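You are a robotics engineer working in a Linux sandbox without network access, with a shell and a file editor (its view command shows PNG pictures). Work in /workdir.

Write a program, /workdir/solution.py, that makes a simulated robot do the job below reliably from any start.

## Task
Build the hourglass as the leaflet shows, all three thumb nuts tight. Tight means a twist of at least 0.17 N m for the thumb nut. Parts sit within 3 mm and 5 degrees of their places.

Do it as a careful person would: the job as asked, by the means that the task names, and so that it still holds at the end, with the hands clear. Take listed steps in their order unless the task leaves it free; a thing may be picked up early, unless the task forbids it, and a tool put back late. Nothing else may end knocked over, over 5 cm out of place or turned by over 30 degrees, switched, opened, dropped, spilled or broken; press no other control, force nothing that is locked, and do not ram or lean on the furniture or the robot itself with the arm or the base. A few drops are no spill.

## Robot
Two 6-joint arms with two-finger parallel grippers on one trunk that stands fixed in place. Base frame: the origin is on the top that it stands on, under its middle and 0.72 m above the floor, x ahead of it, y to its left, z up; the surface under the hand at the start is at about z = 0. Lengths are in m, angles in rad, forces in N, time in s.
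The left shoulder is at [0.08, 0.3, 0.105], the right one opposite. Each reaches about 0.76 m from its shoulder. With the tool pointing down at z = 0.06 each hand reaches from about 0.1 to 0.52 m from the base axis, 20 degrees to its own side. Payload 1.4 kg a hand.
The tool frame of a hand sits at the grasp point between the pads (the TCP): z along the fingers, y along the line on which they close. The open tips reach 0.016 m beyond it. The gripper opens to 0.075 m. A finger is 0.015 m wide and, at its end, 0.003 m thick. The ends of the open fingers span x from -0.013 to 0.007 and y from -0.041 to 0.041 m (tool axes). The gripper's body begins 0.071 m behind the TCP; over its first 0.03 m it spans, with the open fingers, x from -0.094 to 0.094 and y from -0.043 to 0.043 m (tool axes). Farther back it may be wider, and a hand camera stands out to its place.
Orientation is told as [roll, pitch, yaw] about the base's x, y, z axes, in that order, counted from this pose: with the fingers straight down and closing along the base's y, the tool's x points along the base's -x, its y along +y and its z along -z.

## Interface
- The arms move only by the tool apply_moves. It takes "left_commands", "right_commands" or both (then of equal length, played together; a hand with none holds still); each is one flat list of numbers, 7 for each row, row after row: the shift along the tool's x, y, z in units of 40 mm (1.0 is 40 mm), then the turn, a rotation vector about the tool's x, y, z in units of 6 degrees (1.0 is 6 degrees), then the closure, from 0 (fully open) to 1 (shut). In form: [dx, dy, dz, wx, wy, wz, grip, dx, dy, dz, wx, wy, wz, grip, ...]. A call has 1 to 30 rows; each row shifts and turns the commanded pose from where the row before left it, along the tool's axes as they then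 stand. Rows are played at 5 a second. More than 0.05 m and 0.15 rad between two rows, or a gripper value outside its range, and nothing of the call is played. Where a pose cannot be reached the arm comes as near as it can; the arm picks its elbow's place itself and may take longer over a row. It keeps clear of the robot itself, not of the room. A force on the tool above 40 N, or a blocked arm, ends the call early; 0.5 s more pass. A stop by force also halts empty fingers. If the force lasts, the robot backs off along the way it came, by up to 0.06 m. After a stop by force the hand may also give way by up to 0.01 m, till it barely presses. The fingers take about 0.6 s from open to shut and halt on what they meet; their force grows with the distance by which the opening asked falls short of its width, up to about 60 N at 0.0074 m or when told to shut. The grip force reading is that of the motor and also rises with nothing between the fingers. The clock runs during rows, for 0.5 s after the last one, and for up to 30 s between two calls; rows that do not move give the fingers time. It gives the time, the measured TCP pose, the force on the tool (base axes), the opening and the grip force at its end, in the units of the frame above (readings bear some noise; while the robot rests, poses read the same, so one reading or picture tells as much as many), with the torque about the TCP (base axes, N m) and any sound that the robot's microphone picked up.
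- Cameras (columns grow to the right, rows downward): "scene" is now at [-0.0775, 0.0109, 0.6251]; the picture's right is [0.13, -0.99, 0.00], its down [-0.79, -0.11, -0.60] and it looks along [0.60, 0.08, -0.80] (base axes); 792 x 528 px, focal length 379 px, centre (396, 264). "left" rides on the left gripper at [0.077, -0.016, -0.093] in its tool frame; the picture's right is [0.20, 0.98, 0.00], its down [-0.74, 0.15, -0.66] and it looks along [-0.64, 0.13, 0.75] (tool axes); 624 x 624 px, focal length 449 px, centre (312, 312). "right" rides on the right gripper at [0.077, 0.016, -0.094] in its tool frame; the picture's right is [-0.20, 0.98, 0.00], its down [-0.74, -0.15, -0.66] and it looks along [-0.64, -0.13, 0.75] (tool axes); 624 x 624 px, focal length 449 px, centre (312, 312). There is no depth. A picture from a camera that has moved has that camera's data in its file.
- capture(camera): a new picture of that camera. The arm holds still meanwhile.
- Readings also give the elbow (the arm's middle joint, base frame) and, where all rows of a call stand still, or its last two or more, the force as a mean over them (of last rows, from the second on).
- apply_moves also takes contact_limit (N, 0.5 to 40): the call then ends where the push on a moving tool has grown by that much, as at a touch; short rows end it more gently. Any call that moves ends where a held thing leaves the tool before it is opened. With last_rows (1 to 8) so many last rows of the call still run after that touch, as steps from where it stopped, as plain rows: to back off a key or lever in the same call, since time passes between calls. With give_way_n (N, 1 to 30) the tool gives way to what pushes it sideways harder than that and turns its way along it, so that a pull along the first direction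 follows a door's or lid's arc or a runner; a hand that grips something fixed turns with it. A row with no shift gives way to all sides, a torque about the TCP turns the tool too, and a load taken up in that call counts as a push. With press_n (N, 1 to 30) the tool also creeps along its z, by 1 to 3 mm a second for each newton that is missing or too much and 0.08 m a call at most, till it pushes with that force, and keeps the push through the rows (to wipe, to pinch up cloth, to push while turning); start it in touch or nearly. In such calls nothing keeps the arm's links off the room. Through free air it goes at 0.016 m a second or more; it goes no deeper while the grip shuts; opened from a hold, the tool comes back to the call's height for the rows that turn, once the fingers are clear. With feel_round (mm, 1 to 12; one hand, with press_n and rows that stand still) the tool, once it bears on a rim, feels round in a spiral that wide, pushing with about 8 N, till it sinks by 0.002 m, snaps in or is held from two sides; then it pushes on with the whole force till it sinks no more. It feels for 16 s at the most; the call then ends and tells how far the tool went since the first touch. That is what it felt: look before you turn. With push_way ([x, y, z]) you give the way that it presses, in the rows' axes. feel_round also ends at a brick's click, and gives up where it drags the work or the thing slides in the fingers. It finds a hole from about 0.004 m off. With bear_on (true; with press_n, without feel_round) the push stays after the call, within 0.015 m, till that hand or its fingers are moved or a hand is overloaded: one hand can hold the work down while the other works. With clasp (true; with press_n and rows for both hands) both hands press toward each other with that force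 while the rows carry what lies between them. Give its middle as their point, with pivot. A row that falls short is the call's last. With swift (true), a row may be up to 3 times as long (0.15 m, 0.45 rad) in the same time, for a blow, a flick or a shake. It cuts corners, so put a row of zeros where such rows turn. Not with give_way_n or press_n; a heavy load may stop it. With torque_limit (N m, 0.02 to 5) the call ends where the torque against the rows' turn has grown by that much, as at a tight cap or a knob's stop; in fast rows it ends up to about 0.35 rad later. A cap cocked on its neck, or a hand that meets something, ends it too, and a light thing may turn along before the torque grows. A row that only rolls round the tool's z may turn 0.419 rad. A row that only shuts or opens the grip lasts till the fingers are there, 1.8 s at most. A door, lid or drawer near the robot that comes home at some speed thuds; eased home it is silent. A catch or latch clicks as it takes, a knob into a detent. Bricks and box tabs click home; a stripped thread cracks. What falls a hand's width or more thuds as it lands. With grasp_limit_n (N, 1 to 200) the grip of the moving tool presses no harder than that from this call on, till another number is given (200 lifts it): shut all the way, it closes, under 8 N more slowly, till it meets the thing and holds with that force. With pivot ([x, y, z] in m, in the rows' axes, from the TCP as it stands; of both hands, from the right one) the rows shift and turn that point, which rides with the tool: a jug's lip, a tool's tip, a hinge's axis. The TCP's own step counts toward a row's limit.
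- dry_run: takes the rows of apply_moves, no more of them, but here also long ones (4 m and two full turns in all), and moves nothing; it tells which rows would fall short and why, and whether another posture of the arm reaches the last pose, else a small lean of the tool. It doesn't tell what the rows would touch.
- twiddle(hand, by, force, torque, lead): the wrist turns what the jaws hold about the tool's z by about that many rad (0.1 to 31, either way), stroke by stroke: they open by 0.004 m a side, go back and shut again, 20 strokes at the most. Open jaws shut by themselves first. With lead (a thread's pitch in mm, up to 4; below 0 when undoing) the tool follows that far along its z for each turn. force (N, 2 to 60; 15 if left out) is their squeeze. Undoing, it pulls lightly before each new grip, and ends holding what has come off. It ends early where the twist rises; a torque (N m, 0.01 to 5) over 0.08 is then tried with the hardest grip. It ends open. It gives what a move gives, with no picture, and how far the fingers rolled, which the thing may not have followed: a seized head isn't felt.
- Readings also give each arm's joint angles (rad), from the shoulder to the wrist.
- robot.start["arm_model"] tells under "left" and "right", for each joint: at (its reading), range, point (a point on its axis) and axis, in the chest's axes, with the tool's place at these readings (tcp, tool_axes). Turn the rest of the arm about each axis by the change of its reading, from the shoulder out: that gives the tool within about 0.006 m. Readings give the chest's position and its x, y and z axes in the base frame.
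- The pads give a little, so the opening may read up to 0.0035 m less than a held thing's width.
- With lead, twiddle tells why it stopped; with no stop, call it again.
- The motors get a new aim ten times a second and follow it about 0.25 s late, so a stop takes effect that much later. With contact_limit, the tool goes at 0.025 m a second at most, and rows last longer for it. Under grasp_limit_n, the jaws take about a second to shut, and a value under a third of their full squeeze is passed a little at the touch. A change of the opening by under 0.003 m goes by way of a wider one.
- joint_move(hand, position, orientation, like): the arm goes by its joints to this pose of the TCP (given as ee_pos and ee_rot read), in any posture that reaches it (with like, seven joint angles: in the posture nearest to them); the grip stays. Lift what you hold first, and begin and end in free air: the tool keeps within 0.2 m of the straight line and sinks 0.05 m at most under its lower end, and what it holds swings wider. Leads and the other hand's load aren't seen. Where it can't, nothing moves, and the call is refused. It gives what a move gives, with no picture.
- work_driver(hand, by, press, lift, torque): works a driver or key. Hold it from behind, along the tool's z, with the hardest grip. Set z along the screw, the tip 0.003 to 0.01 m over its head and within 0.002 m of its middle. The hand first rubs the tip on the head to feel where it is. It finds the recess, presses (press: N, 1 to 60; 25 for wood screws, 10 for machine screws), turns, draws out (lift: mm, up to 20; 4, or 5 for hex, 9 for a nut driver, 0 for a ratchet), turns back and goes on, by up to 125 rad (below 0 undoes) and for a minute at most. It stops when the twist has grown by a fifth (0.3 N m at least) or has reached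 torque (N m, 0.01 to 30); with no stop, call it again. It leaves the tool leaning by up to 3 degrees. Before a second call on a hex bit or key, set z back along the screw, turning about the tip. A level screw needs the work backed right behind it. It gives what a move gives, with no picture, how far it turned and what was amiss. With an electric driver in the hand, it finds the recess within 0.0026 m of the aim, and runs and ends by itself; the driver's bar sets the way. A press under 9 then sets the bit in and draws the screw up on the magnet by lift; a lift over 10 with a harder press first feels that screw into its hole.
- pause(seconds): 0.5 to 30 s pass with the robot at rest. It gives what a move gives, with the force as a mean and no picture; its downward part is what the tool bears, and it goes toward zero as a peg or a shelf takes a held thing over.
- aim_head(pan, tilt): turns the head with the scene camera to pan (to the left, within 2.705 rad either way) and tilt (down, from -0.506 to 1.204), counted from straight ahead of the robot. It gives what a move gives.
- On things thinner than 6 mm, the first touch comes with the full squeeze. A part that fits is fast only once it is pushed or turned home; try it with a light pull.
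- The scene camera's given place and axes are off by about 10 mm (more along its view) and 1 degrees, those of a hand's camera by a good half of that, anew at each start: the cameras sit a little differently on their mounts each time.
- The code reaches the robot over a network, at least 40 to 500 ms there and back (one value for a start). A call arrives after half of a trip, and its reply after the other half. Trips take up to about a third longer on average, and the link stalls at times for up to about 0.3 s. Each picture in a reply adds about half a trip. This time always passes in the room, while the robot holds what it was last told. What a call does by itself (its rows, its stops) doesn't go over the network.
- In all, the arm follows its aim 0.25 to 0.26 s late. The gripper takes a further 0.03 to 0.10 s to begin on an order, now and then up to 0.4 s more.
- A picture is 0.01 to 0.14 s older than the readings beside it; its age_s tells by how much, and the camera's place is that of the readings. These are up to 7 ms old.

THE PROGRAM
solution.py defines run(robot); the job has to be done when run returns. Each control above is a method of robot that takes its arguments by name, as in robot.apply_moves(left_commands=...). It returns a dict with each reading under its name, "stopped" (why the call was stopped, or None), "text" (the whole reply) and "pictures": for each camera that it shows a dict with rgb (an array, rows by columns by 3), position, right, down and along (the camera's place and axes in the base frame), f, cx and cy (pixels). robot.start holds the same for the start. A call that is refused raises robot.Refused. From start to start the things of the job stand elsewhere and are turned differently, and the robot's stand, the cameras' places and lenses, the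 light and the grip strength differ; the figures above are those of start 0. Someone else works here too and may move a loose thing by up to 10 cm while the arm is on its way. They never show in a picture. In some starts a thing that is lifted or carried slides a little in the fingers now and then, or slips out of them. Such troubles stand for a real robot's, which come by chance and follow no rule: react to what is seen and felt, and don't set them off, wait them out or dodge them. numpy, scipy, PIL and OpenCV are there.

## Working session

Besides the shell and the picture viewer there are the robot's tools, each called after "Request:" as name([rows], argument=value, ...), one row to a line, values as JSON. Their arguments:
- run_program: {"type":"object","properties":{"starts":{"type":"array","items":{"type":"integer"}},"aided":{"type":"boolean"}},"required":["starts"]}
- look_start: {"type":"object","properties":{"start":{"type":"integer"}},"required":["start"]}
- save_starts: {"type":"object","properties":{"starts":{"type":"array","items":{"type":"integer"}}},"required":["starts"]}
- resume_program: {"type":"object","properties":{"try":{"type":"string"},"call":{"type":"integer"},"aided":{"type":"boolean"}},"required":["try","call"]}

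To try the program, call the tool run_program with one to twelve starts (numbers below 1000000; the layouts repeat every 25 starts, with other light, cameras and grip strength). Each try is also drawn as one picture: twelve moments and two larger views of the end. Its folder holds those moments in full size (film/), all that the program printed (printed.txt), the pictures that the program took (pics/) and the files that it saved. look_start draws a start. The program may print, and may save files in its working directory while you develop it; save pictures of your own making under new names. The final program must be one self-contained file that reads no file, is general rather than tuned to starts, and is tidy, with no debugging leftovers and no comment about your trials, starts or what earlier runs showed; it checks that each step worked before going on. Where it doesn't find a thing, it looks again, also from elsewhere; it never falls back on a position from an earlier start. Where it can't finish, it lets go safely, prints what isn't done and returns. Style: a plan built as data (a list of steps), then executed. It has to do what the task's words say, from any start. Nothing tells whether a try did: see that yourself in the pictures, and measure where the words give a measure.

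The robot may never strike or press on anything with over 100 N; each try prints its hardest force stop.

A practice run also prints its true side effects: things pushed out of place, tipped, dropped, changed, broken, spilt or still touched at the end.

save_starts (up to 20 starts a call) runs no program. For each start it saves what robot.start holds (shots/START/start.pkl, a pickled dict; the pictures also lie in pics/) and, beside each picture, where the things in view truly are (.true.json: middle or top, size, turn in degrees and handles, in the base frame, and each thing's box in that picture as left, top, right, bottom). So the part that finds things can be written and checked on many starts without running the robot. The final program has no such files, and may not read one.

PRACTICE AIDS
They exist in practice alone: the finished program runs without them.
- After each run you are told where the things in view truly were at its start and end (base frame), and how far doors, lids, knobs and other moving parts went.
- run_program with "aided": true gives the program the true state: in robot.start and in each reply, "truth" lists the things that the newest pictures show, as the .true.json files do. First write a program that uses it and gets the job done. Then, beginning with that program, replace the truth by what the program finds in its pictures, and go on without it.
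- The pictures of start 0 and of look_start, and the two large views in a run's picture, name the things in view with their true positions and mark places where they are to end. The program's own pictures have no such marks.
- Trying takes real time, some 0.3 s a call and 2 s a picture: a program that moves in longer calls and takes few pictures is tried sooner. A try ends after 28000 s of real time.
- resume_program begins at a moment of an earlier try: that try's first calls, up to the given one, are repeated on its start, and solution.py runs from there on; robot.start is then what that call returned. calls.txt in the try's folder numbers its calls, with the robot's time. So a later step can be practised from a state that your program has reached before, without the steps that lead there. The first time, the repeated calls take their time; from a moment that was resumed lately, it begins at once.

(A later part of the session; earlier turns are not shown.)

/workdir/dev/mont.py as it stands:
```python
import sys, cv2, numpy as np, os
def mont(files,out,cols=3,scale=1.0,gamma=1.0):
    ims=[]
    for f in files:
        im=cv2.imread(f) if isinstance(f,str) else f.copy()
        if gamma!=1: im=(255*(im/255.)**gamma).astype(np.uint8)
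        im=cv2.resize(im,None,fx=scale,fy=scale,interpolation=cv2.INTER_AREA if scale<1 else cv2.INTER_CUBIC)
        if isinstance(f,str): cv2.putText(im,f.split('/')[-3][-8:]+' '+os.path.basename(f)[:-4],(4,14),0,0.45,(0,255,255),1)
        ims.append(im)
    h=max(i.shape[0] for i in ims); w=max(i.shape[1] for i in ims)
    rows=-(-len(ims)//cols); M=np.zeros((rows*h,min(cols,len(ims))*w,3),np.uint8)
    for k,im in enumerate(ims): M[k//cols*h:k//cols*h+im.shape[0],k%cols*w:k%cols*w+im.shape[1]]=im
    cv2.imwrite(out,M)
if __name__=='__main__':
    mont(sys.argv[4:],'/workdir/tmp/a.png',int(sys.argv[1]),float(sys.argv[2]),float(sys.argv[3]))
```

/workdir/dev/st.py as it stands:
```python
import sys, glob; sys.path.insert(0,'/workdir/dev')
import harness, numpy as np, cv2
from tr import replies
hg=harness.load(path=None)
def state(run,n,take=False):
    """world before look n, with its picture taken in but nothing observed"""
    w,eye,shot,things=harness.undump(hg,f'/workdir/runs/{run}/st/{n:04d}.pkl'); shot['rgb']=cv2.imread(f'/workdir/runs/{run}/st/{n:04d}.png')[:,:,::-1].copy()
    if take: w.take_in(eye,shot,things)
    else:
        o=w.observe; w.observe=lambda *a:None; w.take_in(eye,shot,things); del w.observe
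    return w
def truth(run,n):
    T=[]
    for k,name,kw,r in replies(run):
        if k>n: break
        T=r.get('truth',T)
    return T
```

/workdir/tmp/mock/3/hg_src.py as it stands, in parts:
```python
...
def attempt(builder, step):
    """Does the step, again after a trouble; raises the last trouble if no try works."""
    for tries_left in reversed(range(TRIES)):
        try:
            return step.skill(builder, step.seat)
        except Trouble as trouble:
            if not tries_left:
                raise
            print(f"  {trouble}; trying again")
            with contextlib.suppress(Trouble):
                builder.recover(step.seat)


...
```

Request:
run_program(starts=[25,27,28,29,31,37,39,42,45,47], aided=true)

```text
start 25: the simulator could not run this start; take another

start 27: the program ran to its end; ended at 1710 s after 1026 calls; force stops 0; side effects: none; picture: runs/015_start27/film.png
truly, at the start (base frame, m): marble foot middle [0.47, 0.15, 0.092], turned -45.0 degrees; glass bulb middle [0.745, 0.26, 0.076], turned -124.0 degrees; cork ring middle [0.302, 0.406, 0.006], turned 11.0 degrees; cork ring middle [0.403, 0.381, 0.006], turned 156.0 degrees; marble top middle [0.133, 0.115, 0.006], turned -67.0 degrees; brass collar middle [0.365, 0.319, 0.013], turned -114.0 degrees; walnut column middle [0.627, 0.364, 0.067], turned -152.0 degrees; brass collar middle [0.378, -0.16, 0.013], turned 85.0 degrees; walnut column middle [0.575, 0.336, 0.067], turned -152.0 degrees; brass collar middle [0.291, 0.264, 0.013], turned 164.0 degrees; walnut column middle [0.522, 0.307, 0.067], turned -152.0 degrees; thumb nut middle [0.398, 0.042, 0.009], turned -43.0 degrees; thumb nut middle [0.298, 0.174,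 0.009], turned -174.0 degrees; thumb nut middle [0.283, 0.095, 0.009], turned -123.0 degrees; parts board middle [0.594, 0.301, 0.012], turned -152.0 degrees; leaflet middle [0.601, -0.037, 0.133], turned -134.0 degrees
truly, at the end (base frame, m): marble foot middle [0.471, 0.15, 0.092], turned -46.0 degrees; glass bulb middle [0.47, 0.151, 0.09], turned -132.0 degrees; cork ring middle [0.471, 0.151, 0.019], turned 96.0 degrees; cork ring middle [0.47, 0.15, 0.161], turned 169.0 degrees; marble top middle [0.133, 0.115, 0.006], turned -67.0 degrees; walnut column middle [0.507, 0.186, 0.102], turned 180.0 degrees; brass collar middle [0.483, 0.101, 0.031], turned 104.0 degrees; walnut column middle [0.571, 0.089, 0.008], turned 140.0 degrees; brass collar middle [0.422, 0.163, 0.031], turned -134.0 degrees; walnut column middle [0.422, 0.165, 0.102], turned -171.0 degrees; thumb nut middle [0.398, 0.042, 0.009], turned -43.0 degrees; thumb nut middle [0.298, 0.174, 0.009], turned -174.0 degrees; thumb nut middle [0.283, 0.095, 0.009], turned -123.0 degrees
Stopped: the walnut column was not where it had been seen. Not done: put a column on rod 3; put the marble top on; screw a thumb nut onto rod 1; screw a thumb n
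step 10 calls 1026 t 1710 cpu 196 retries 4

start 28: the program ran to its end; ended at 376 s after 212 calls; force stops 0; side effects: none; picture: runs/015_start28/film.png
truly, at the start (base frame, m): marble foot middle [0.396, 0.142, 0.092], turned -129.0 degrees; glass bulb middle [0.475, 0.387, 0.076], turned 29.0 degrees; cork ring middle [0.391, 0.322, 0.006], turned -102.0 degrees; marble top middle [0.18, -0.062, 0.006], turned -145.0 degrees; brass collar middle [0.279, 0.006, 0.013], turned -124.0 degrees; walnut column middle [0.59, 0.307, 0.067], turned -137.0 degrees; brass collar middle [0.161, 0.104, 0.013], turned -153.0 degrees; walnut column middle [0.546, 0.266, 0.067], turned -137.0 degrees; brass collar middle [0.357, -0.038, 0.013], turned -46.0 degrees; walnut column middle [0.502, 0.225, 0.067], turned -137.0 degrees; thumb nut middle [0.288, 0.215, 0.009], turned 49.0 degrees; thumb nut middle [0.239, 0.039, 0.009], turned 64.0 degrees; thumb nut middle [0.086, 0.031, 0.009], turned -148.0 degrees; parts board middle [0.573, 0.237, 0.012], turned -137.0 degrees; leaflet middle [0.573, -0.068, 0.133], turned -135.0 degrees; faux plant middle [0.704, 0.456, 0.105], turned -135.0 degrees
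truly, at the end (base frame, m): marble foot middle [0.396, 0.142, 0.092], turned -129.0 degrees; glass bulb middle [0.395, 0.141, 0.09], turned 33.0 degrees; cork ring middle [0.625, 0.53, 0.006], turned -155.0 degrees; marble top middle [0.18, -0.062, 0.006], turned -145.0 degrees; brass collar middle [0.279, 0.006, 0.013], turned -124.0 degrees; walnut column middle [0.59, 0.307, 0.067], turned -137.0 degrees; brass collar middle [0.161, 0.104, 0.013], turned -153.0 degrees; walnut column middle [0.546, 0.266, 0.067], turned -137.0 degrees; brass collar middle [0.357, -0.038, 0.013], turned -46.0 degrees; walnut column middle [0.502, 0.225, 0.067], turned -137.0 degrees; thumb nut middle [0.288, 0.215, 0.009], turned 49.0 degrees; thumb nut middle [0.239, 0.039, 0.009], turned 64.0 degrees; thumb nut middle [0.086, 0.031, 0.009], turned -148.0 degrees
Stopped: no cork ring can be taken as it lies. Not done: put the other cork ring on the bulb; put a collar on rod 1; put a collar on rod 2; put a collar on rod 
step 4 calls 212 t 376 cpu 79 retries 5

start 29: the program ran to its end; ended at 2033 s after 1594 calls; force stops 0; side effects: hg column2 on the floor; picture: runs/015_start29/film.png
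truly, at the start (base frame, m): marble foot middle [0.375, 0.424, 0.092], turned -167.0 degrees; glass bulb middle [0.511, 0.091, 0.055], turned 20.0 degrees; cork ring middle [0.204, 0.052, 0.006], turned -137.0 degrees; cork ring middle [0.269, 0.331, 0.006], turned 61.0 degrees; marble top middle [0.113, -0.165, 0.006], turned 140.0 degrees; brass collar middle [0.28, 0.099, 0.013], turned 73.0 degrees; walnut column middle [0.441, 0.265, 0.067], turned -137.0 degrees; brass collar middle [0.218, 0.123, 0.013], turned 70.0 degrees; walnut column middle [0.398, 0.224, 0.067], turned -137.0 degrees; brass collar middle [0.092, 0.09, 0.013], turned -105.0 degrees; walnut column middle [0.354, 0.183, 0.067], turned -137.0 degrees; thumb nut middle [0.133, 0.142, 0.009], turned 1.0 degrees; thumb nut middle [0.251, 0.257, 0.009], turned -81.0 degrees; thumb nut middle [0.359, 0.056, 0.009], turned -43.0 degrees; parts board middle [0.425, 0.195, 0.012], turned -137.0 degrees; leaflet middle [0.528, -0.062, 0.133], turned -136.0 degrees
truly, at the end (base frame, m): marble foot middle [0.373, 0.428, 0.092], turned -170.0 degrees; glass bulb middle [0.372, 0.427, 0.09], turned 94.0 degrees; cork ring middle [0.372, 0.427, 0.019], turned 98.0 degrees; cork ring middle [0.339, 0.382, 0.024], turned -33.0 degrees; brass collar middle [0.412, 0.46, 0.031], turned 99.0 degrees; walnut column middle [0.326, 0.445, 0.102], turned -116.0 degrees; brass collar middle [0.382, 0.378, 0.031], turned 145.0 degrees; walnut column middle [0.412, 0.46, 0.102], turned -9.0 degrees; brass collar middle [0.326, 0.445, 0.031], turned 31.0 degrees; thumb nut middle [0.133, 0.142, 0.009], turned 1.0 degrees; thumb nut middle [0.251, 0.257, 0.009], turned -81.0 degrees; thumb nut middle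 [0.359, 0.056, 0.009], turned -43.0 degrees; leaflet middle [0.528, -0.062, 0.133], turned -136.0 degrees
Stopped: no walnut column can be taken as it lies. Not done: put a column on rod 3; put the marble top on; screw a thumb nut onto rod 1; screw a thumb nut onto 
step 10 calls 1594 t 2033 cpu 302 retries 7

start 31: the program ran to its end; ended at 1118 s after 778 calls; force stops 0; side effects: none; picture: runs/015_start31/film.png
truly, at the start (base frame, m): marble foot middle [0.351, 0.192, 0.092], turned -42.0 degrees; glass bulb middle [0.602, 0.408, 0.076], turned -60.0 degrees; cork ring middle [0.346, 0.479, 0.006], turned -93.0 degrees; cork ring middle [0.45, 0.368, 0.006], turned -99.0 degrees; marble top middle [0.196, -0.111, 0.006], turned 126.0 degrees; brass collar middle [0.212, 0.251, 0.013], turned 125.0 degrees; walnut column middle [0.537, 0.339, 0.067], turned -135.0 degrees; brass collar middle [0.422, 0.046, 0.013], turned -116.0 degrees; walnut column middle [0.495, 0.297, 0.067], turned -135.0 degrees; brass collar middle [0.12, 0.151, 0.013], turned 88.0 degrees; walnut column middle [0.453, 0.255, 0.067], turned -135.0 degrees; thumb nut middle [0.283, 0.337, 0.009], turned -97.0 degrees; thumb nut middle [0.278, 0.007, 0.009], turned -48.0 degrees; thumb nut middle [0.132, 0.251, 0.009], turned -85.0 degrees; leaflet middle [0.551, -0.041, 0.133], turned -134.0 degrees
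truly, at the end (base frame, m): marble foot middle [0.332, 0.188, 0.092], turned -61.0 degrees; glass bulb middle [0.333, 0.189, 0.09], turned -152.0 degrees; cork ring middle [0.332, 0.189, 0.019], turned -170.0 degrees; cork ring middle [0.334, 0.189, 0.161], turned -179.0 degrees; marble top middle [0.196, -0.111, 0.006], turned 126.0 degrees; brass collar middle [0.289, 0.214, 0.031], turned -157.0 degrees; walnut column middle [0.377, 0.212, 0.102], turned -160.0 degrees; brass collar middle [0.376, 0.213, 0.031], turned -179.0 degrees; walnut column middle [0.261, 0.038, 0.008], turned 77.0 degrees; brass collar middle [0.331, 0.137, 0.031], turned 16.0 degrees; walnut column middle [0.452, 0.254, 0.067], turned -135.0 degrees; thumb nut middle [0.283, 0.337, 0.009], turned -97.0 degrees; thumb nut middle [0.278, 0.007, 0.009], turned -48.0 degrees; thumb nut middle [0.132, 0.251, 0.009], turned -85.0 degrees
Stopped: the walnut column was not where it had been seen. Not done: put a column on rod 2; put a column on rod 3; put the marble top on; screw a thumb nut onto
step 9 calls 778 t 1117 cpu 160 retries 5

start 37: the program ran to its end; ended at 760 s after 235 calls; force stops 0; side effects: hg glass on the floor; picture: runs/015_start37/film.png
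truly, at the start (base frame, m): marble foot middle [0.503, 0.159, 0.092], turned 132.0 degrees; glass bulb middle [0.63, 0.162, 0.027], turned 137.0 degrees; cork ring middle [0.394, 0.298, 0.006], turned -72.0 degrees; cork ring middle [0.446, 0.458, 0.006], turned 137.0 degrees; marble top middle [0.332, -0.057, 0.006], turned -52.0 degrees; brass collar middle [0.356, 0.348, 0.013], turned 16.0 degrees; walnut column middle [0.668, 0.388, 0.067], turned -141.0 degrees; brass collar middle [0.287, 0.172, 0.013], turned 120.0 degrees; walnut column middle [0.621, 0.351, 0.067], turned -141.0 degrees; brass collar middle [0.369, 0.224, 0.013], turned -124.0 degrees; walnut column middle [0.574, 0.314, 0.067], turned -141.0 degrees; thumb nut middle [0.33, 0.097, 0.009], turned -45.0 degrees; thumb nut middle [0.189, 0.205, 0.009], turned -9.0 degrees; thumb nut middle [0.249, 0.085, 0.009], turned 112.0 degrees; parts board middle [0.646, 0.32, 0.012], turned -141.0 degrees; leaflet middle [0.622, -0.037, 0.133], turned -135.0 degrees
truly, at the end (base frame, m): marble foot middle [0.503, 0.159, 0.092], turned 132.0 degrees; cork ring middle [0.504, 0.159, 0.019], turned -145.0 degrees; cork ring middle [0.446, 0.458, 0.006], turned 137.0 degrees; marble top middle [0.332, -0.057, 0.006], turned -52.0 degrees; brass collar middle [0.608, 0.459, 0.01], turned 60.0 degrees; walnut column middle [0.668, 0.388, 0.067], turned -141.0 degrees; brass collar middle [0.287, 0.172, 0.013], turned 120.0 degrees; walnut column middle [0.621, 0.351, 0.067], turned -141.0 degrees; brass collar middle [0.369, 0.224, 0.013], turned -124.0 degrees; walnut column middle [0.574, 0.314, 0.067], turned -141.0 degrees; thumb nut middle [0.33, 0.097, 0.009], turned -45.0 degrees; thumb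 nut middle [0.189, 0.205, 0.009], turned -9.0 degrees; thumb nut middle [0.249, 0.085, 0.009], turned 112.0 degrees
Stopped: no glass bulb can be taken as it lies. Not done: stand the bulb in the ring; put the other cork ring on the bulb; put a collar on rod 1; put a collar o
step 3 calls 235 t 759 cpu 397 retries 7

start 39: the program ran to its end; ended at 2929 s after 1746 calls; force stops 0; side effects: none; picture: runs/015_start39/film.png
truly, at the start (base frame, m): marble foot middle [0.308, 0.306, 0.092], turned -92.0 degrees; glass bulb middle [0.477, 0.511, 0.076], turned 115.0 degrees; cork ring middle [0.488, 0.192, 0.006], turned 23.0 degrees; cork ring middle [0.584, 0.133, 0.006], turned -45.0 degrees; marble top middle [0.367, 0.046, 0.006], turned -42.0 degrees; brass collar middle [0.221, -0.049, 0.013], turned 31.0 degrees; walnut column middle [0.697, 0.376, 0.067], turned -137.0 degrees; brass collar middle [0.281, -0.024, 0.013], turned 33.0 degrees; walnut column middle [0.653, 0.335, 0.067], turned -137.0 degrees; brass collar middle [0.119, 0.025, 0.013], turned -88.0 degrees; walnut column middle [0.609, 0.294, 0.067], turned -137.0 degrees; thumb nut middle [0.222, 0.055, 0.009], turned -51.0 degrees; thumb nut middle [0.449, 0.146, 0.009], turned 37.0 degrees; thumb nut middle [0.275, 0.097, 0.009], turned -72.0 degrees; parts board middle [0.68, 0.306, 0.012], turned -137.0 degrees; leaflet middle [0.632, -0.024, 0.133], turned -135.0 degrees
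truly, at the end (base frame, m): marble foot middle [0.301, 0.323, 0.092], turned -121.0 degrees; glass bulb middle [0.302, 0.323, 0.09], turned 106.0 degrees; cork ring middle [0.302, 0.324, 0.161], turned -2.0 degrees; marble top middle [0.301, 0.324, 0.167], turned -1.0 degrees; brass collar middle [0.257, 0.299, 0.031], turned 81.0 degrees; walnut column middle [0.257, 0.299, 0.102], turned -167.0 degrees; brass collar middle [0.302, 0.374, 0.031], turned -17.0 degrees; walnut column middle [0.345, 0.297, 0.102], turned 177.0 degrees; brass collar middle [0.344, 0.297, 0.03], turned -77.0 degrees; walnut column middle [0.303, 0.374, 0.102], turned -134.0 degrees; thumb nut middle [0.345, 0.297, 0.182], turned 13.0 degrees; thumb nut middle [0.257, 0.299, 0.182], turned 11.0 degrees; thumb nut middle [0.302, 0.374, 0.182], turned -115.0 degrees
Stopped: a thumb nut is nowhere to be seen. Not done: tighten the thumb nut on rod 1; tighten the thumb nut on rod 2; tighten the thumb nut on rod 3.
step 15 calls 1746 t 2929 cpu 367 retries 8

start 42: the program ran to its end; ended at 1809 s after 1329 calls; force stops 0; side effects: none; picture: runs/015_start42/film.png
truly, at the start (base frame, m): marble foot middle [0.392, 0.218, 0.092], turned 135.0 degrees; glass bulb middle [0.695, 0.166, 0.027], turned -119.0 degrees; cork ring middle [0.546, 0.461, 0.006], turned -144.0 degrees; cork ring middle [0.39, 0.389, 0.006], turned 89.0 degrees; marble top middle [0.372, 0.0, 0.006], turned -39.0 degrees; brass collar middle [0.248, 0.198, 0.013], turned 146.0 degrees; walnut column middle [0.582, 0.373, 0.067], turned -126.0 degrees; brass collar middle [0.114, -0.032, 0.013], turned -132.0 degrees; walnut column middle [0.546, 0.324, 0.067], turned -126.0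 degrees; brass collar middle [0.207, -0.035, 0.013], turned -170.0 degrees; walnut column middle [0.511, 0.276, 0.067], turned -126.0 degrees; thumb nut middle [0.486, 0.081, 0.009], turned 20.0 degrees; thumb nut middle [0.288, -0.065, 0.009], turned 138.0 degrees; thumb nut middle [0.322, 0.13, 0.009], turned -55.0 degrees; leaflet middle [0.601, -0.053, 0.133], turned -132.0 degrees
truly, at the end (base frame, m): marble foot middle [0.392, 0.218, 0.092], turned 135.0 degrees; glass bulb middle [0.394, 0.219, 0.09], turned -168.0 degrees; cork ring middle [0.393, 0.22, 0.162], turned -160.0 degrees; cork ring middle [0.393, 0.218, 0.019], turned -132.0 degrees; marble top middle [0.392, 0.218, 0.171], turned 15.0 degrees; brass collar middle [0.441, 0.205, 0.031], turned 97.0 degrees; brass collar middle [0.356, 0.182, 0.031], turned 21.0 degrees; walnut column middle [0.356, 0.182, 0.102], turned -95.0 degrees; brass collar middle [0.379, 0.267, 0.031], turned -121.0 degrees; walnut column middle [0.379, 0.267, 0.102], turned -144.0 degrees; thumb nut middle [0.486, 0.081, 0.009], turned 20.0 degrees; thumb nut middle [0.288, -0.065, 0.009], turned 138.0 degrees; thumb nut middle [0.322, 0.13, 0.009], turned -55.0 degrees
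Stopped: no marble top can be taken as it lies. Not done: put the marble top on; screw a thumb nut onto rod 1; screw a thumb nut onto rod 2; screw a thumb nut o
step 11 calls 1329 t 1809 cpu 421 retries 9

start 45: the program ran to its end; ended at 2125 s after 1857 calls; force stops 0; side effects: none; picture: runs/015_start45/film.png
truly, at the start (base frame, m): marble foot middle [0.356, 0.209, 0.092], turned -131.0 degrees; glass bulb middle [0.696, 0.285, 0.076], turned -144.0 degrees; cork ring middle [0.537, 0.17, 0.006], turned -132.0 degrees; cork ring middle [0.311, 0.327, 0.006], turned -109.0 degrees; marble top middle [0.286, -0.039, 0.006], turned -135.0 degrees; brass collar middle [0.21, 0.037, 0.013], turned 55.0 degrees; walnut column middle [0.594, 0.381, 0.067], turned -129.0 degrees; brass collar middle [0.441, 0.088, 0.013], turned -136.0 degrees; walnut column middle [0.556, 0.334, 0.067], turned -129.0 degrees; brass collar middle [0.194, 0.233, 0.013], turned -47.0 degrees; walnut column middle [0.519, 0.287, 0.067], turned -129.0 degrees; thumb nut middle [0.18, -0.122, 0.009], turned -153.0 degrees; thumb nut middle [0.341, 0.064, 0.009], turned 91.0 degrees; thumb nut middle [0.281, 0.139, 0.009], turned -145.0 degrees; parts board middle [0.587, 0.309, 0.012], turned -129.0 degrees; leaflet middle [0.561, -0.024, 0.133], turned -135.0 degrees
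truly, at the end (base frame, m): marble foot middle [0.356, 0.209, 0.092], turned -130.0 degrees; glass bulb middle [0.356, 0.21, 0.09], turned -130.0 degrees; cork ring middle [0.356, 0.21, 0.161], turned -134.0 degrees; cork ring middle [0.357, 0.21, 0.019], turned 54.0 degrees; marble top middle [0.286, -0.039, 0.006], turned -135.0 degrees; brass collar middle [0.366, 0.259, 0.031], turned 16.0 degrees; walnut column middle [0.365, 0.259, 0.102], turned -118.0 degrees; brass collar middle [0.308, 0.192, 0.031], turned -150.0 degrees; walnut column middle [0.164, 0.098, 0.008], turned 89.0 degrees; brass collar middle [0.395, 0.177, 0.031], turned 27.0 degrees; walnut column middle [0.309, 0.192, 0.102], turned -146.0 degrees; thumb nut middle [0.18, -0.122, 0.009], turned -153.0 degrees; thumb nut middle [0.341, 0.064, 0.009], turned 91.0 degrees; thumb nut middle [0.281, 0.139, 0.009], turned -145.0 degrees; leaflet middle [0.561, -0.024, 0.133], turned -135.0 degrees
Stopped: the walnut column doesn't go on. Not done: put a column on rod 3; put the marble top on; screw a thumb nut onto rod 1; screw a thumb nut onto rod 2; sc
step 10 calls 1857 t 2125 cpu 193 retries 5

start 47: the program ran to its end; ended at 1311 s after 958 calls; force stops 0; side effects: hg column2 is still touched; picture: runs/015_start47/film.png
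truly, at the start (base frame, m): marble foot middle [0.172, -0.48, 0.092], turned 39.0 degrees; glass bulb middle [0.35, -0.199, 0.084], turned -17.0 degrees; cork ring middle [0.434, -0.213, 0.006], turned 171.0 degrees; cork ring middle [0.439, -0.324, 0.006], turned 113.0 degrees; marble top middle [0.43, -0.525, 0.006], turned -90.0 degrees; brass collar middle [0.429, -0.637, 0.013], turned 107.0 degrees; walnut column middle [0.236, -0.068, 0.067], turned -82.0 degrees; brass collar middle [0.359, -0.281, 0.013], turned 117.0 degrees; walnut column middle [0.244, -0.127, 0.067], turned -82.0 degrees; brass collar middle [0.446, -0.403, 0.013], turned -96.0 degrees; walnut column middle [0.253, -0.186, 0.067], turned -82.0 degrees; thumb nut middle [0.248, -0.331, 0.009], turned -79.0 degrees; thumb nut middle [0.327, -0.572, 0.009], turned 162.0 degrees; thumb nut middle [0.321, -0.493, 0.009], turned 140.0 degrees; faux plant middle [0.325, 0.171, 0.105], turned -90.0 degrees; planter liner middle [0.245, 0.285, 0.033], turned -90.0 degrees
truly, at the end (base frame, m): marble foot middle [0.172, -0.48, 0.092], turned 39.0 degrees; marble top middle [0.43, -0.525, 0.006], turned -90.0 degrees; walnut column middle [0.244, -0.127, 0.067], turned -82.0 degrees; walnut column middle [0.091, -0.562, 0.278], turned 132.0 degrees; thumb nut middle [0.248, -0.331, 0.009], turned -79.0 degrees
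Stopped: there is no place to set the walnut column down. Not done: put a column on rod 2; put a column on rod 3; put the marble top on; screw a thumb nut onto 
step 9 calls 958 t 1311 cpu 173 retries 5
```

```bash
cd /workdir; cat dev/tr.py dev/zoom.py; for k in 27 28 29 31 37 39 42 45 47; do echo "-- $k"; grep "PRINT\|STOPPED\|TEXT\|REFUSED" runs/015_start$k/trace.txt | grep -v "stroke\|torque" | cut -c1-130 | sed 's/  */ /g; s/; trying again//' | head -14; done
```

```text
"""truth of things by name over calls: python3 dev/tr.py run name from to"""
import sys,pickle
def replies(run):
    f=open(f'/workdir/runs/{run}/replies.pkl','rb')
    while True:
        try: yield pickle.load(f)
        except EOFError: return
if __name__=='__main__':
    last=None
    for n,name,kw,r in replies(sys.argv[1]):
        if int(sys.argv[3])<=n<=int(sys.argv[4]):
            s=[(t['name'][-4:],t['centre'],t['yaw'],t['tilt']) for t in r.get('truth',[]) if any(k in t['name'] for k in sys.argv[2].split(','))]
            if s!=last: print(n,name,*s)
            last=s
"""python3 dev/zoom.py run:n:shapeName ... -> tmp/a.png (raw and overlay crops about the held or named thing)"""
import sys; sys.path.insert(0,'/workdir/dev')
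from st import *; from hg import *
from mont import mont
def crop(run,n,name,S=420):
    w=state(run,n,True); raw=cv2.imread(f'/workdir/runs/{run}/st/{n:04d}.png')
    ts=[t for t in w.found() if name in t.shape.name]; t=min(ts,key=lambda t:norm(t.middle-w.arms['left' if w.eye=='scene' else w.eye].pose[:3,3]))
    P=w.picture.project(w.matcher(t.shape,t).outline(t.pose_in(w.camera))[0]); c=(P.min(0)+P.max(0))/2; h=max(np.ptp(P,axis=0))*.6+6; s=S/2/h
    M=np.array([[s,0,S/2-s*c[0]],[0,s,S/2-s*c[1]]]); im=cv2.warpAffine(raw,M,(S,S),flags=cv2.INTER_CUBIC); im=(255*(im/255.)**.7).astype(np.uint8); ov=im.copy()
    for q in P@M[:,:2].T+M[:,2]: cv2.circle(ov,tuple(int(x*8) for x in q),10,(0,255,0) if w.sees(t) else (0,0,255),-1,cv2.LINE_AA,3)
    return im,ov
if __name__=='__main__':
    L=[crop(a.split(':')[0],int(a.split(':')[1]),a.split(':')[2]) for a in sys.argv[1:]]
    mont([l[0] for l in L]+[l[1] for l in L],'/workdir/tmp/a.png',len(L))
-- 27
 304 575.9 TEXT heard: thud
 454 810.1 TEXT heard: thud
 604 1041.4 PRINT the walnut column was not where it had been seen
 613 1065.3 PRINT the walnut column lies otherwise than it seemed
 971 1566.4 TEXT heard: thud
 988 1603.1 PRINT the walnut column has not stayed in its place
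1010 1663.1 PRINT the walnut column was not where it had been seen
1024 1700.6 PRINT Stopped: the walnut column was not where it had been seen. Not done: put a column on rod 3; put the marble top o
-- 28
 45 102.3 PRINT the cork ring was not where it had been seen
 170 299.4 PRINT no cork ring can be taken as it lies
 180 317.9 PRINT no cork ring can be taken as it lies
 190 335.2 PRINT no cork ring can be taken as it lies
 200 353.4 PRINT no cork ring can be taken as it lies
 210 370.0 PRINT Stopped: no cork ring can be taken as it lies. Not done: put the other cork ring on the bulb; put a collar on ro
-- 29
 289 475.7 TEXT heard: thud
 299 497.4 PRINT the brass collar lies otherwise than it seemed
 906 1162.6 PRINT the walnut column has not stayed in its place
 922 1191.4 PRINT the walnut column was not where it had been seen
1210 1558.9 TEXT heard: thud
1230 1604.5 PRINT the walnut column has not stayed in its place
1412 1806.2 PRINT the hand can't go straight on from here
1553 1948.9 PRINT the hand can't go straight on from here
1568 1974.0 TEXT heard: thud
1578 1990.7 PRINT the walnut column was not where it had been seen
1590 2024.7 PRINT Stopped: no walnut column can be taken as it lies. Not done: put a column on rod 3; put the marble top on; screw
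-- 31
 94 181.4 PRINT the glass bulb lies otherwise than it seemed
 296 443.6 TEXT heard: thud
 389 565.2 TEXT heard: thud
 571 814.5 PRINT the walnut column doesn't sit right
 580 831.3 PRINT the walnut column lies otherwise than it seemed
 606 869.7 PRINT the hand can't go straight on from here
 736 1024.5 TEXT heard: thud
 752 1056.7 PRINT the walnut column doesn't sit right
 776 1109.0 PRINT Stopped: the walnut column was not where it had been seen. Not done: put a column on rod 2; put a column on rod 
-- 37
 44 190.6 PRINT the cork ring was not where it had been seen
 57 218.2 PRINT the cork ring was not where it had been seen
 70 243.6 PRINT the cork ring was not where it had been seen
 154 381.6 STOPPED apply_moves stopped in row 23 (left hand): the held thing left the tool; the commanded pose is now the measu
 154 381.6 TEXT heard: thud
 155 382.5 TEXT heard: thud, thud
 155 382.5 PRINT the left arm was stopped: stopped in row 23 (left hand): the held thing left the tool; the commanded pose is n
 204 676.5 PRINT no glass bulb can be taken as it lies
 213 701.6 PRINT no glass bulb can be taken as it lies
 222 725.6 PRINT no glass bulb can be taken as it lies
 231 749.0 PRINT Stopped: no glass bulb can be taken as it lies. Not done: stand the bulb in the ring; put the other cork ring on
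-- 39
 197 346.3 TEXT heard: thud
 429 671.8 PRINT the walnut column was not where it had been seen
 592 861.1 PRINT the hand can't go straight on from here
 707 1007.2 PRINT the hand can't go straight on from here
 867 1210.7 PRINT the hand can't go straight on from here
 902 1257.1 TEXT heard: thud
1579 2544.2 PRINT the fingers did not close on the thumb nut
1593 2573.2 PRINT the thumb nut doesn't sit right
1650 2700.3 PRINT a thumb nut is nowhere to be seen
1694 2812.8 PRINT a thumb nut is nowhere to be seen
1744 2920.7 PRINT Stopped: a thumb nut is nowhere to be seen. Not done: tighten the thumb nut on rod 1; tighten the thumb nut on r
-- 42
 129 323.4 PRINT the glass bulb was not where it had been seen
 144 372.2 PRINT the glass bulb was not where it had been seen
 159 410.2 PRINT the glass bulb was not where it had been seen
 177 457.7 PRINT the glass bulb was not where it had been seen
 812 1179.7 TEXT heard: thud
1117 1528.5 PRINT the walnut column doesn't go on
1291 1738.9 PRINT the marble top doesn't sit right
1301 1755.6 PRINT no marble top can be taken as it lies
1309 1771.8 PRINT no marble top can be taken as it lies
1318 1786.5 PRINT no marble top can be taken as it lies
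1327 1801.9 PRINT Stopped: no marble top can be taken as it lies. Not done: put the marble top on; screw a thumb nut onto rod 1; s
-- 45
 477 670.2 PRINT the walnut column was not where it had been seen
 893 1117.7 PRINT the walnut column doesn't go on
1239 1459.6 PRINT the walnut column doesn't go on
1304 1550.4 PRINT the walnut column has not stayed in its place
1409 1665.2 PRINT the hand can't go straight on from here
1831 2088.4 PRINT Stopped: the walnut column doesn't go on. Not done: put a column on rod 3; put the marble top on; screw a thumb 
-- 47
 197 354.0 PRINT the glass bulb doesn't sit right
 330 539.0 TEXT heard: thud
 368 593.6 TEXT heard: thud
 415 660.0 TEXT heard: thud
 610 907.1 TEXT right hand would fall short: row 23, 24, 25, 26, 27, 28 (row 23: the arm would meet the robot's body; short by 
 610 907.1 PRINT the right arm can't go the way that was planned
 708 1020.6 PRINT the hand can't go straight on from here
 859 1191.6 PRINT the hand can't go straight on from here
 952 1294.3 PRINT the hand can't go straight on from here
 954 1297.4 PRINT Stopped: there is no place to set the walnut column down. Not done: put a column on rod 2; put a column on rod 3
```

```bash
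cd /workdir; cat > dev/t.sh <<'E'
#!/bin/bash
# t.sh run from to [grep]
awk -v a=$2 -v b=$3 '$1>=a && $1<=b' /workdir/runs/$1/trace.txt | grep -E "${4:-.}" | sed -E 's/ cpu [0-9.]+//; s/-> None//; s/arr\(6, 6\)//; s/  +/ /g; s/^ ?([0-9]+) [0-9.]+ /\1 /' | cut -c1-${W:-150}
E
chmod +x dev/t.sh; grep -n "=== step" runs/015_start45/trace.txt | awk '{print $2,$3,$6}' | tr '\n' ';'; echo; dev/t.sh 015_start45 690 790 "dip|is_on|look|line_up|choose|===" | sed -E 's/(foot|leaf|bulb|coll|nut|ring|boar|plan|top)(\([^)]*\))? ?//g' | head -60
```

```text
0 0.0 0;4 13.7 1;29 61.4 2;87 154.8 3;204 310.6 4;256 377.6 5;307 443.3 6;357 507.0 7;408 576.1 8;468 653.1 9;479 673.5 9;537 748.7 10;896 1121.3 10;1462.0 === put;1556.5 === put;1670.1 === put;
690 look left colu(-5,8,-1 t3/2)
698 look left colu(-6,7,-2 t3/2)
705 look left colu(-5,8,-1 t1/2)
706 dip [0.001 0.001] 0.006 0.001564 [ 0.008 0.023 0.009 -0.003 0.011 0.007]
707 dip [0.001 0.001] 0.01 0.002099 [0.004 0.026 0.009 0.01 0.002 0.006]
708 line_up left column 4.363 [ 0.001 -0.001]
709 look left colu(-3,6,-1)
717 look left colu(-4,7,-2)
725 look left colu(-4,7,-1 t2/2)
733 look left colu(-4,7,-2 t2/2)
734 dip [ 0.001 -0.001] 0.006 0.002246 [0.002 0.022 0.005 0.001 0.001 0.005]
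735 dip [ 0.001 -0.001] 0.01 0.002599 [ 0.001 0.02 0.006 0.016 -0.006 0.005]
736 line_up left column 4.363 [-0.001 0.001]
737 look left colu(-2,6,-2 t3/4)
742 look left colu(-3,7,-2 t2/3)
743 dip [-0.001 0.001] 0.006 0.002158 [ 0.002 0.02 0.004 -0.004 -0.006 0.006]
744 dip [-0.001 0.001] 0.01 0.002707 [ 0.001 0.021 0.005 0.009 -0.011 0.005]
745 line_up left column 4.363 [-0.001 -0.001]
746 look left colu(-1,5,-2 t2/5)
754 look left colu(-2,6,-3 t3/5)
762 look left colu(-3,6,-2 t4/5)
766 look left colu(-4,5,-3 t1/3)
767 dip [-0.001 -0.001] 0.006 0.002512 [-0.007 0.016 0.009 -0.007 -0.01 -0.012]
768 dip [-0.001 -0.001] 0.01 0.003172 [-0.004 0.018 0.009 0.009 -0.009 -0.008]
769 dip [-0.001 -0.001] 0.013 0.004452 [-0.006 0.019 0.009 0.03 -0.014 -0.008]
770 line_up left column 4.363 [0.003 0. ]
771 look left colu(-5,6,-2 t10/10)
781 look left colu(-5,6,-2 t2/2)
789 look left colu(-5,6,-3 t4/4)
```

```bash
cd /workdir; W=170 dev/t.sh 015_start45 537 640 | sed -E 's/(leaf|coll|nut|ring|boar|plan|top)(\([^)]*\))? ?//g' | grep -v "settle\|glide" | head -60;  python3 dev/tr.py 015_start45 column 555 640 | cut -c1-200 | head -20
```

```text
537 look left foot(-4,5,-0) bulb(-4,4,0) colu(-6,3,-0) colu(-6,7,0) 
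537 === step 10 put a column on rod 3
537 pick_up column
537 choose_pick World [column] column False -> <2.1 left [550. 341. 67.] tilt 35> calls 0
537 take left column Grip <0.8 >
538 open_to 0.038 calls 1
542 travel [0.095 0.478 1.083 0.971 0.052 0.079] 0.038 calls 5
543 look left colu(-6,7,0)
546 look left colu(-6,7,0)
549 look left colu(-6,7,0)
551 shut 15 calls 1 gap 16.4
554 look left colu(-6,9,-1)
554 bleft column
556 travel [-0.316 0.174 0.901 1.49 0.104 0.176] calls 2
557 look left colu(-3,3,-0)
557 glance [0.352 0.214 0.092]
559 look scene foot(-4,4,-0) bulb(-5,4,0) colu(-5,4,-1) colu(-4,6,-0) colu(
561 enter left column 4.363
561 line_up left column 4.363 [0. 0.]
562 look left colu(-4,5,1)
569 look left colu(-4,6,1)
577 look left colu(-3,5,-0)
579 look left colu(-3,5,0)
581 look left colu(-3,5,0)
582 dip [0. 0.] 0.006 6.196e-05 [-0.001 0.03 0.014 -0. -0.007 0.006]
583 line_up left column 4.363 [0.001 0. ]
584 look left colu(-2,6,0 t1/2)
590 look left colu(-3,5,1 t1/2)
591 dip [0.001 0. ] 0.006 0.0004162 [ 0. 0.024 -0.001 0.01 -0.005 0.008]
592 line_up left column 4.363 [-0.001 0. ]
593 look left colu(-6,7,1 t5/5)
598 look left colu(-5,8,-1)
604 look left colu(-5,7,1)
606 look left colu(-5,7,1)
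614 look left colu(-5,7,-0)
615 dip [-0.001 0. ] 0.006 0.001122 [ 0.007 0.022 -0. 0.011 0.004 -0.007]
616 dip [-0.001 0. ] 0.01 0.001806 [ 0.007 0.029 0.002 0.026 -0. -0.007]
617 line_up left column 4.363 [0.002 0. ]
618 look left colu(-5,8,-0 t7/7)
628 look left colu(-6,8,-0)
632 look left colu(-5,8,-1)
638 look left colu(-5,7,-1)
555 dry_run ('lumn', [0.365, 0.259, 0.102], -118.0, 0) ('lumn', [0.555, 0.334, 0.112], -128.0, 0) ('lumn', [0.309, 0.192, 0.102], -146.0, 0)
556 apply_moves ('lumn', [0.365, 0.259, 0.102], -118.0, 0) ('lumn', [0.392, 0.178, 0.256], -158.0, 1) ('lumn', [0.309, 0.192, 0.102], -146.0, 0)
558 aim_head ('lumn', [0.365, 0.259, 0.102], -118.0, 0) ('lumn', [0.392, 0.177, 0.256], -158.0, 1) ('lumn', [0.309, 0.192, 0.102], -146.0, 0)
561 apply_moves ('lumn', [0.365, 0.259, 0.102], -118.0, 0) ('lumn', [0.394, 0.174, 0.246], -158.0, 1) ('lumn', [0.309, 0.192, 0.102], -146.0, 0)
563 apply_moves ('lumn', [0.365, 0.259, 0.102], -118.0, 0) ('lumn', [0.394, 0.174, 0.246], -158.0, 0) ('lumn', [0.309, 0.192, 0.102], -146.0, 0)
564 apply_moves ('lumn', [0.365, 0.259, 0.102], -118.0, 0) ('lumn', [0.394, 0.175, 0.246], -158.0, 0) ('lumn', [0.309, 0.192, 0.102], -146.0, 0)
565 apply_moves ('lumn', [0.365, 0.259, 0.102], -118.0, 0) ('lumn', [0.394, 0.175, 0.246], -158.0, 1) ('lumn', [0.309, 0.192, 0.102], -146.0, 0)
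567 apply_moves ('lumn', [0.365, 0.259, 0.102], -118.0, 0) ('lumn', [0.394, 0.174, 0.246], -157.0, 1) ('lumn', [0.309, 0.192, 0.102], -146.0, 0)
568 apply_moves ('lumn', [0.365, 0.259, 0.102], -118.0, 0) ('lumn', [0.394, 0.175, 0.246], -157.0, 0) ('lumn', [0.309, 0.192, 0.102], -146.0, 0)
571 apply_moves ('lumn', [0.365, 0.259, 0.102], -118.0, 0) ('lumn', [0.393, 0.175, 0.248], -157.0, 0) ('lumn', [0.309, 0.192, 0.102], -146.0, 0)
572 apply_moves ('lumn', [0.365, 0.259, 0.102], -118.0, 0) ('lumn', [0.394, 0.175, 0.243], -157.0, 1) ('lumn', [0.309, 0.192, 0.102], -146.0, 0)
574 apply_moves ('lumn', [0.365, 0.259, 0.102], -118.0, 0) ('lumn', [0.393, 0.175, 0.248], -158.0, 0) ('lumn', [0.309, 0.192, 0.102], -146.0, 0)
576 apply_moves ('lumn', [0.365, 0.259, 0.102], -118.0, 0) ('lumn', [0.393, 0.175, 0.246], -158.0, 1) ('lumn', [0.309, 0.192, 0.102], -146.0, 0)
580 apply_moves ('lumn', [0.365, 0.259, 0.102], -118.0, 0) ('lumn', [0.393, 0.175, 0.246], -157.0, 1) ('lumn', [0.309, 0.192, 0.102], -146.0, 0)
582 apply_moves ('lumn', [0.365, 0.259, 0.102], -118.0, 0) ('lumn', [0.395, 0.174, 0.243], -157.0, 2) ('lumn', [0.309, 0.192, 0.102], -146.0, 0)
583 apply_moves ('lumn', [0.365, 0.259, 0.102], -118.0, 0) ('lumn', [0.393, 0.175, 0.246], -157.0, 2) ('lumn', [0.309, 0.192, 0.102], -146.0, 0)
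586 apply_moves ('lumn', [0.365, 0.259, 0.102], -118.0, 0) ('lumn', [0.393, 0.175, 0.246], -156.0, 2) ('lumn', [0.309, 0.192, 0.102], -146.0, 0)
591 apply_moves ('lumn', [0.365, 0.259, 0.102], -118.0, 0) ('lumn', [0.398, 0.173, 0.243], -154.0, 5) ('lumn', [0.309, 0.192, 0.102], -146.0, 0)
592 apply_moves ('lumn', [0.365, 0.259, 0.102], -118.0, 0) ('lumn', [0.397, 0.173, 0.243], -154.0, 5) ('lumn', [0.309, 0.192, 0.102], -146.0, 0)
595 apply_moves ('lumn', [0.365, 0.259, 0.102], -118.0, 0) ('lumn', [0.394, 0.173, 0.249], -153.0, 1) ('lumn', [0.309, 0.192, 0.102], -146.0, 0)
```

```bash
cd /workdir; cat dev/st.py; python3 dev/mont.py 3 0.8 0.7 runs/015_start45/ov/0581.jpg runs/015_start45/st/0581.png $(ls runs/015_start45/ov/04[89]*.jpg runs/015_start45/ov/05[012]*.jpg | sed -n 6p); dev/t.sh 015_start45 408 537 "dip|is_on|choose|===" | cut -c1-90
```

```text
import sys, glob; sys.path.insert(0,'/workdir/dev')
import harness, numpy as np, cv2
from tr import replies
hg=harness.load(path=None)
def state(run,n,take=False):
    """world before look n, with its picture taken in but nothing observed"""
    w,eye,shot,things=harness.undump(hg,f'/workdir/runs/{run}/st/{n:04d}.pkl'); shot['rgb']=cv2.imread(f'/workdir/runs/{run}/st/{n:04d}.png')[:,:,::-1].copy()
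    if take: w.take_in(eye,shot,things)
    else:
        o=w.observe; w.observe=lambda *a:None; w.take_in(eye,shot,things); del w.observe
    return w
def truth(run,n):
    T=[]
    for k,name,kw,r in replies(run):
        if k>n: break
        T=r.get('truth',T)
    return T
408 === step 8 put a column on rod 1
408 choose_pick World [column,column,column] column False -> <1.8 left [586. 390. 67.] til
460 dip [0. 0.] 0.006 0.005503 [ 0.004 0.014 0.007 -0.004 -0.009 0.012]
461 dip [0. 0.] 0.01 0.008501 [ 0.003 0.015 0.007 -0.005 -0.01 0.013]
462 is_on [ 1.915 -0.745 132.752] 8.248
468 === step 9 put a column on rod 2
468 choose_pick World [column,column] column False -> <1.5 left [549. 342. 80.] tilt 35> c
479 === step 9 put a column on rod 2
479 choose_pick World [column,column] column False -> <1.6 left [513. 294. 67.] tilt 35> c
519 dip [0. 0.] 0.006 0.0005206 [ 0.005 0.029 0.007 -0.003 0.014 -0.011]
530 dip [0.001 0. ] 0.006 0.006762 [ 0.003 0.004 -0.001 -0.001 0.009 0.005]
531 is_on [ 2.835 -0.195 134.094] 6.906
537 === step 10 put a column on rod 3
537 choose_pick World [column] column False -> <2.1 left [550. 341. 67.] tilt 35> calls 0
```

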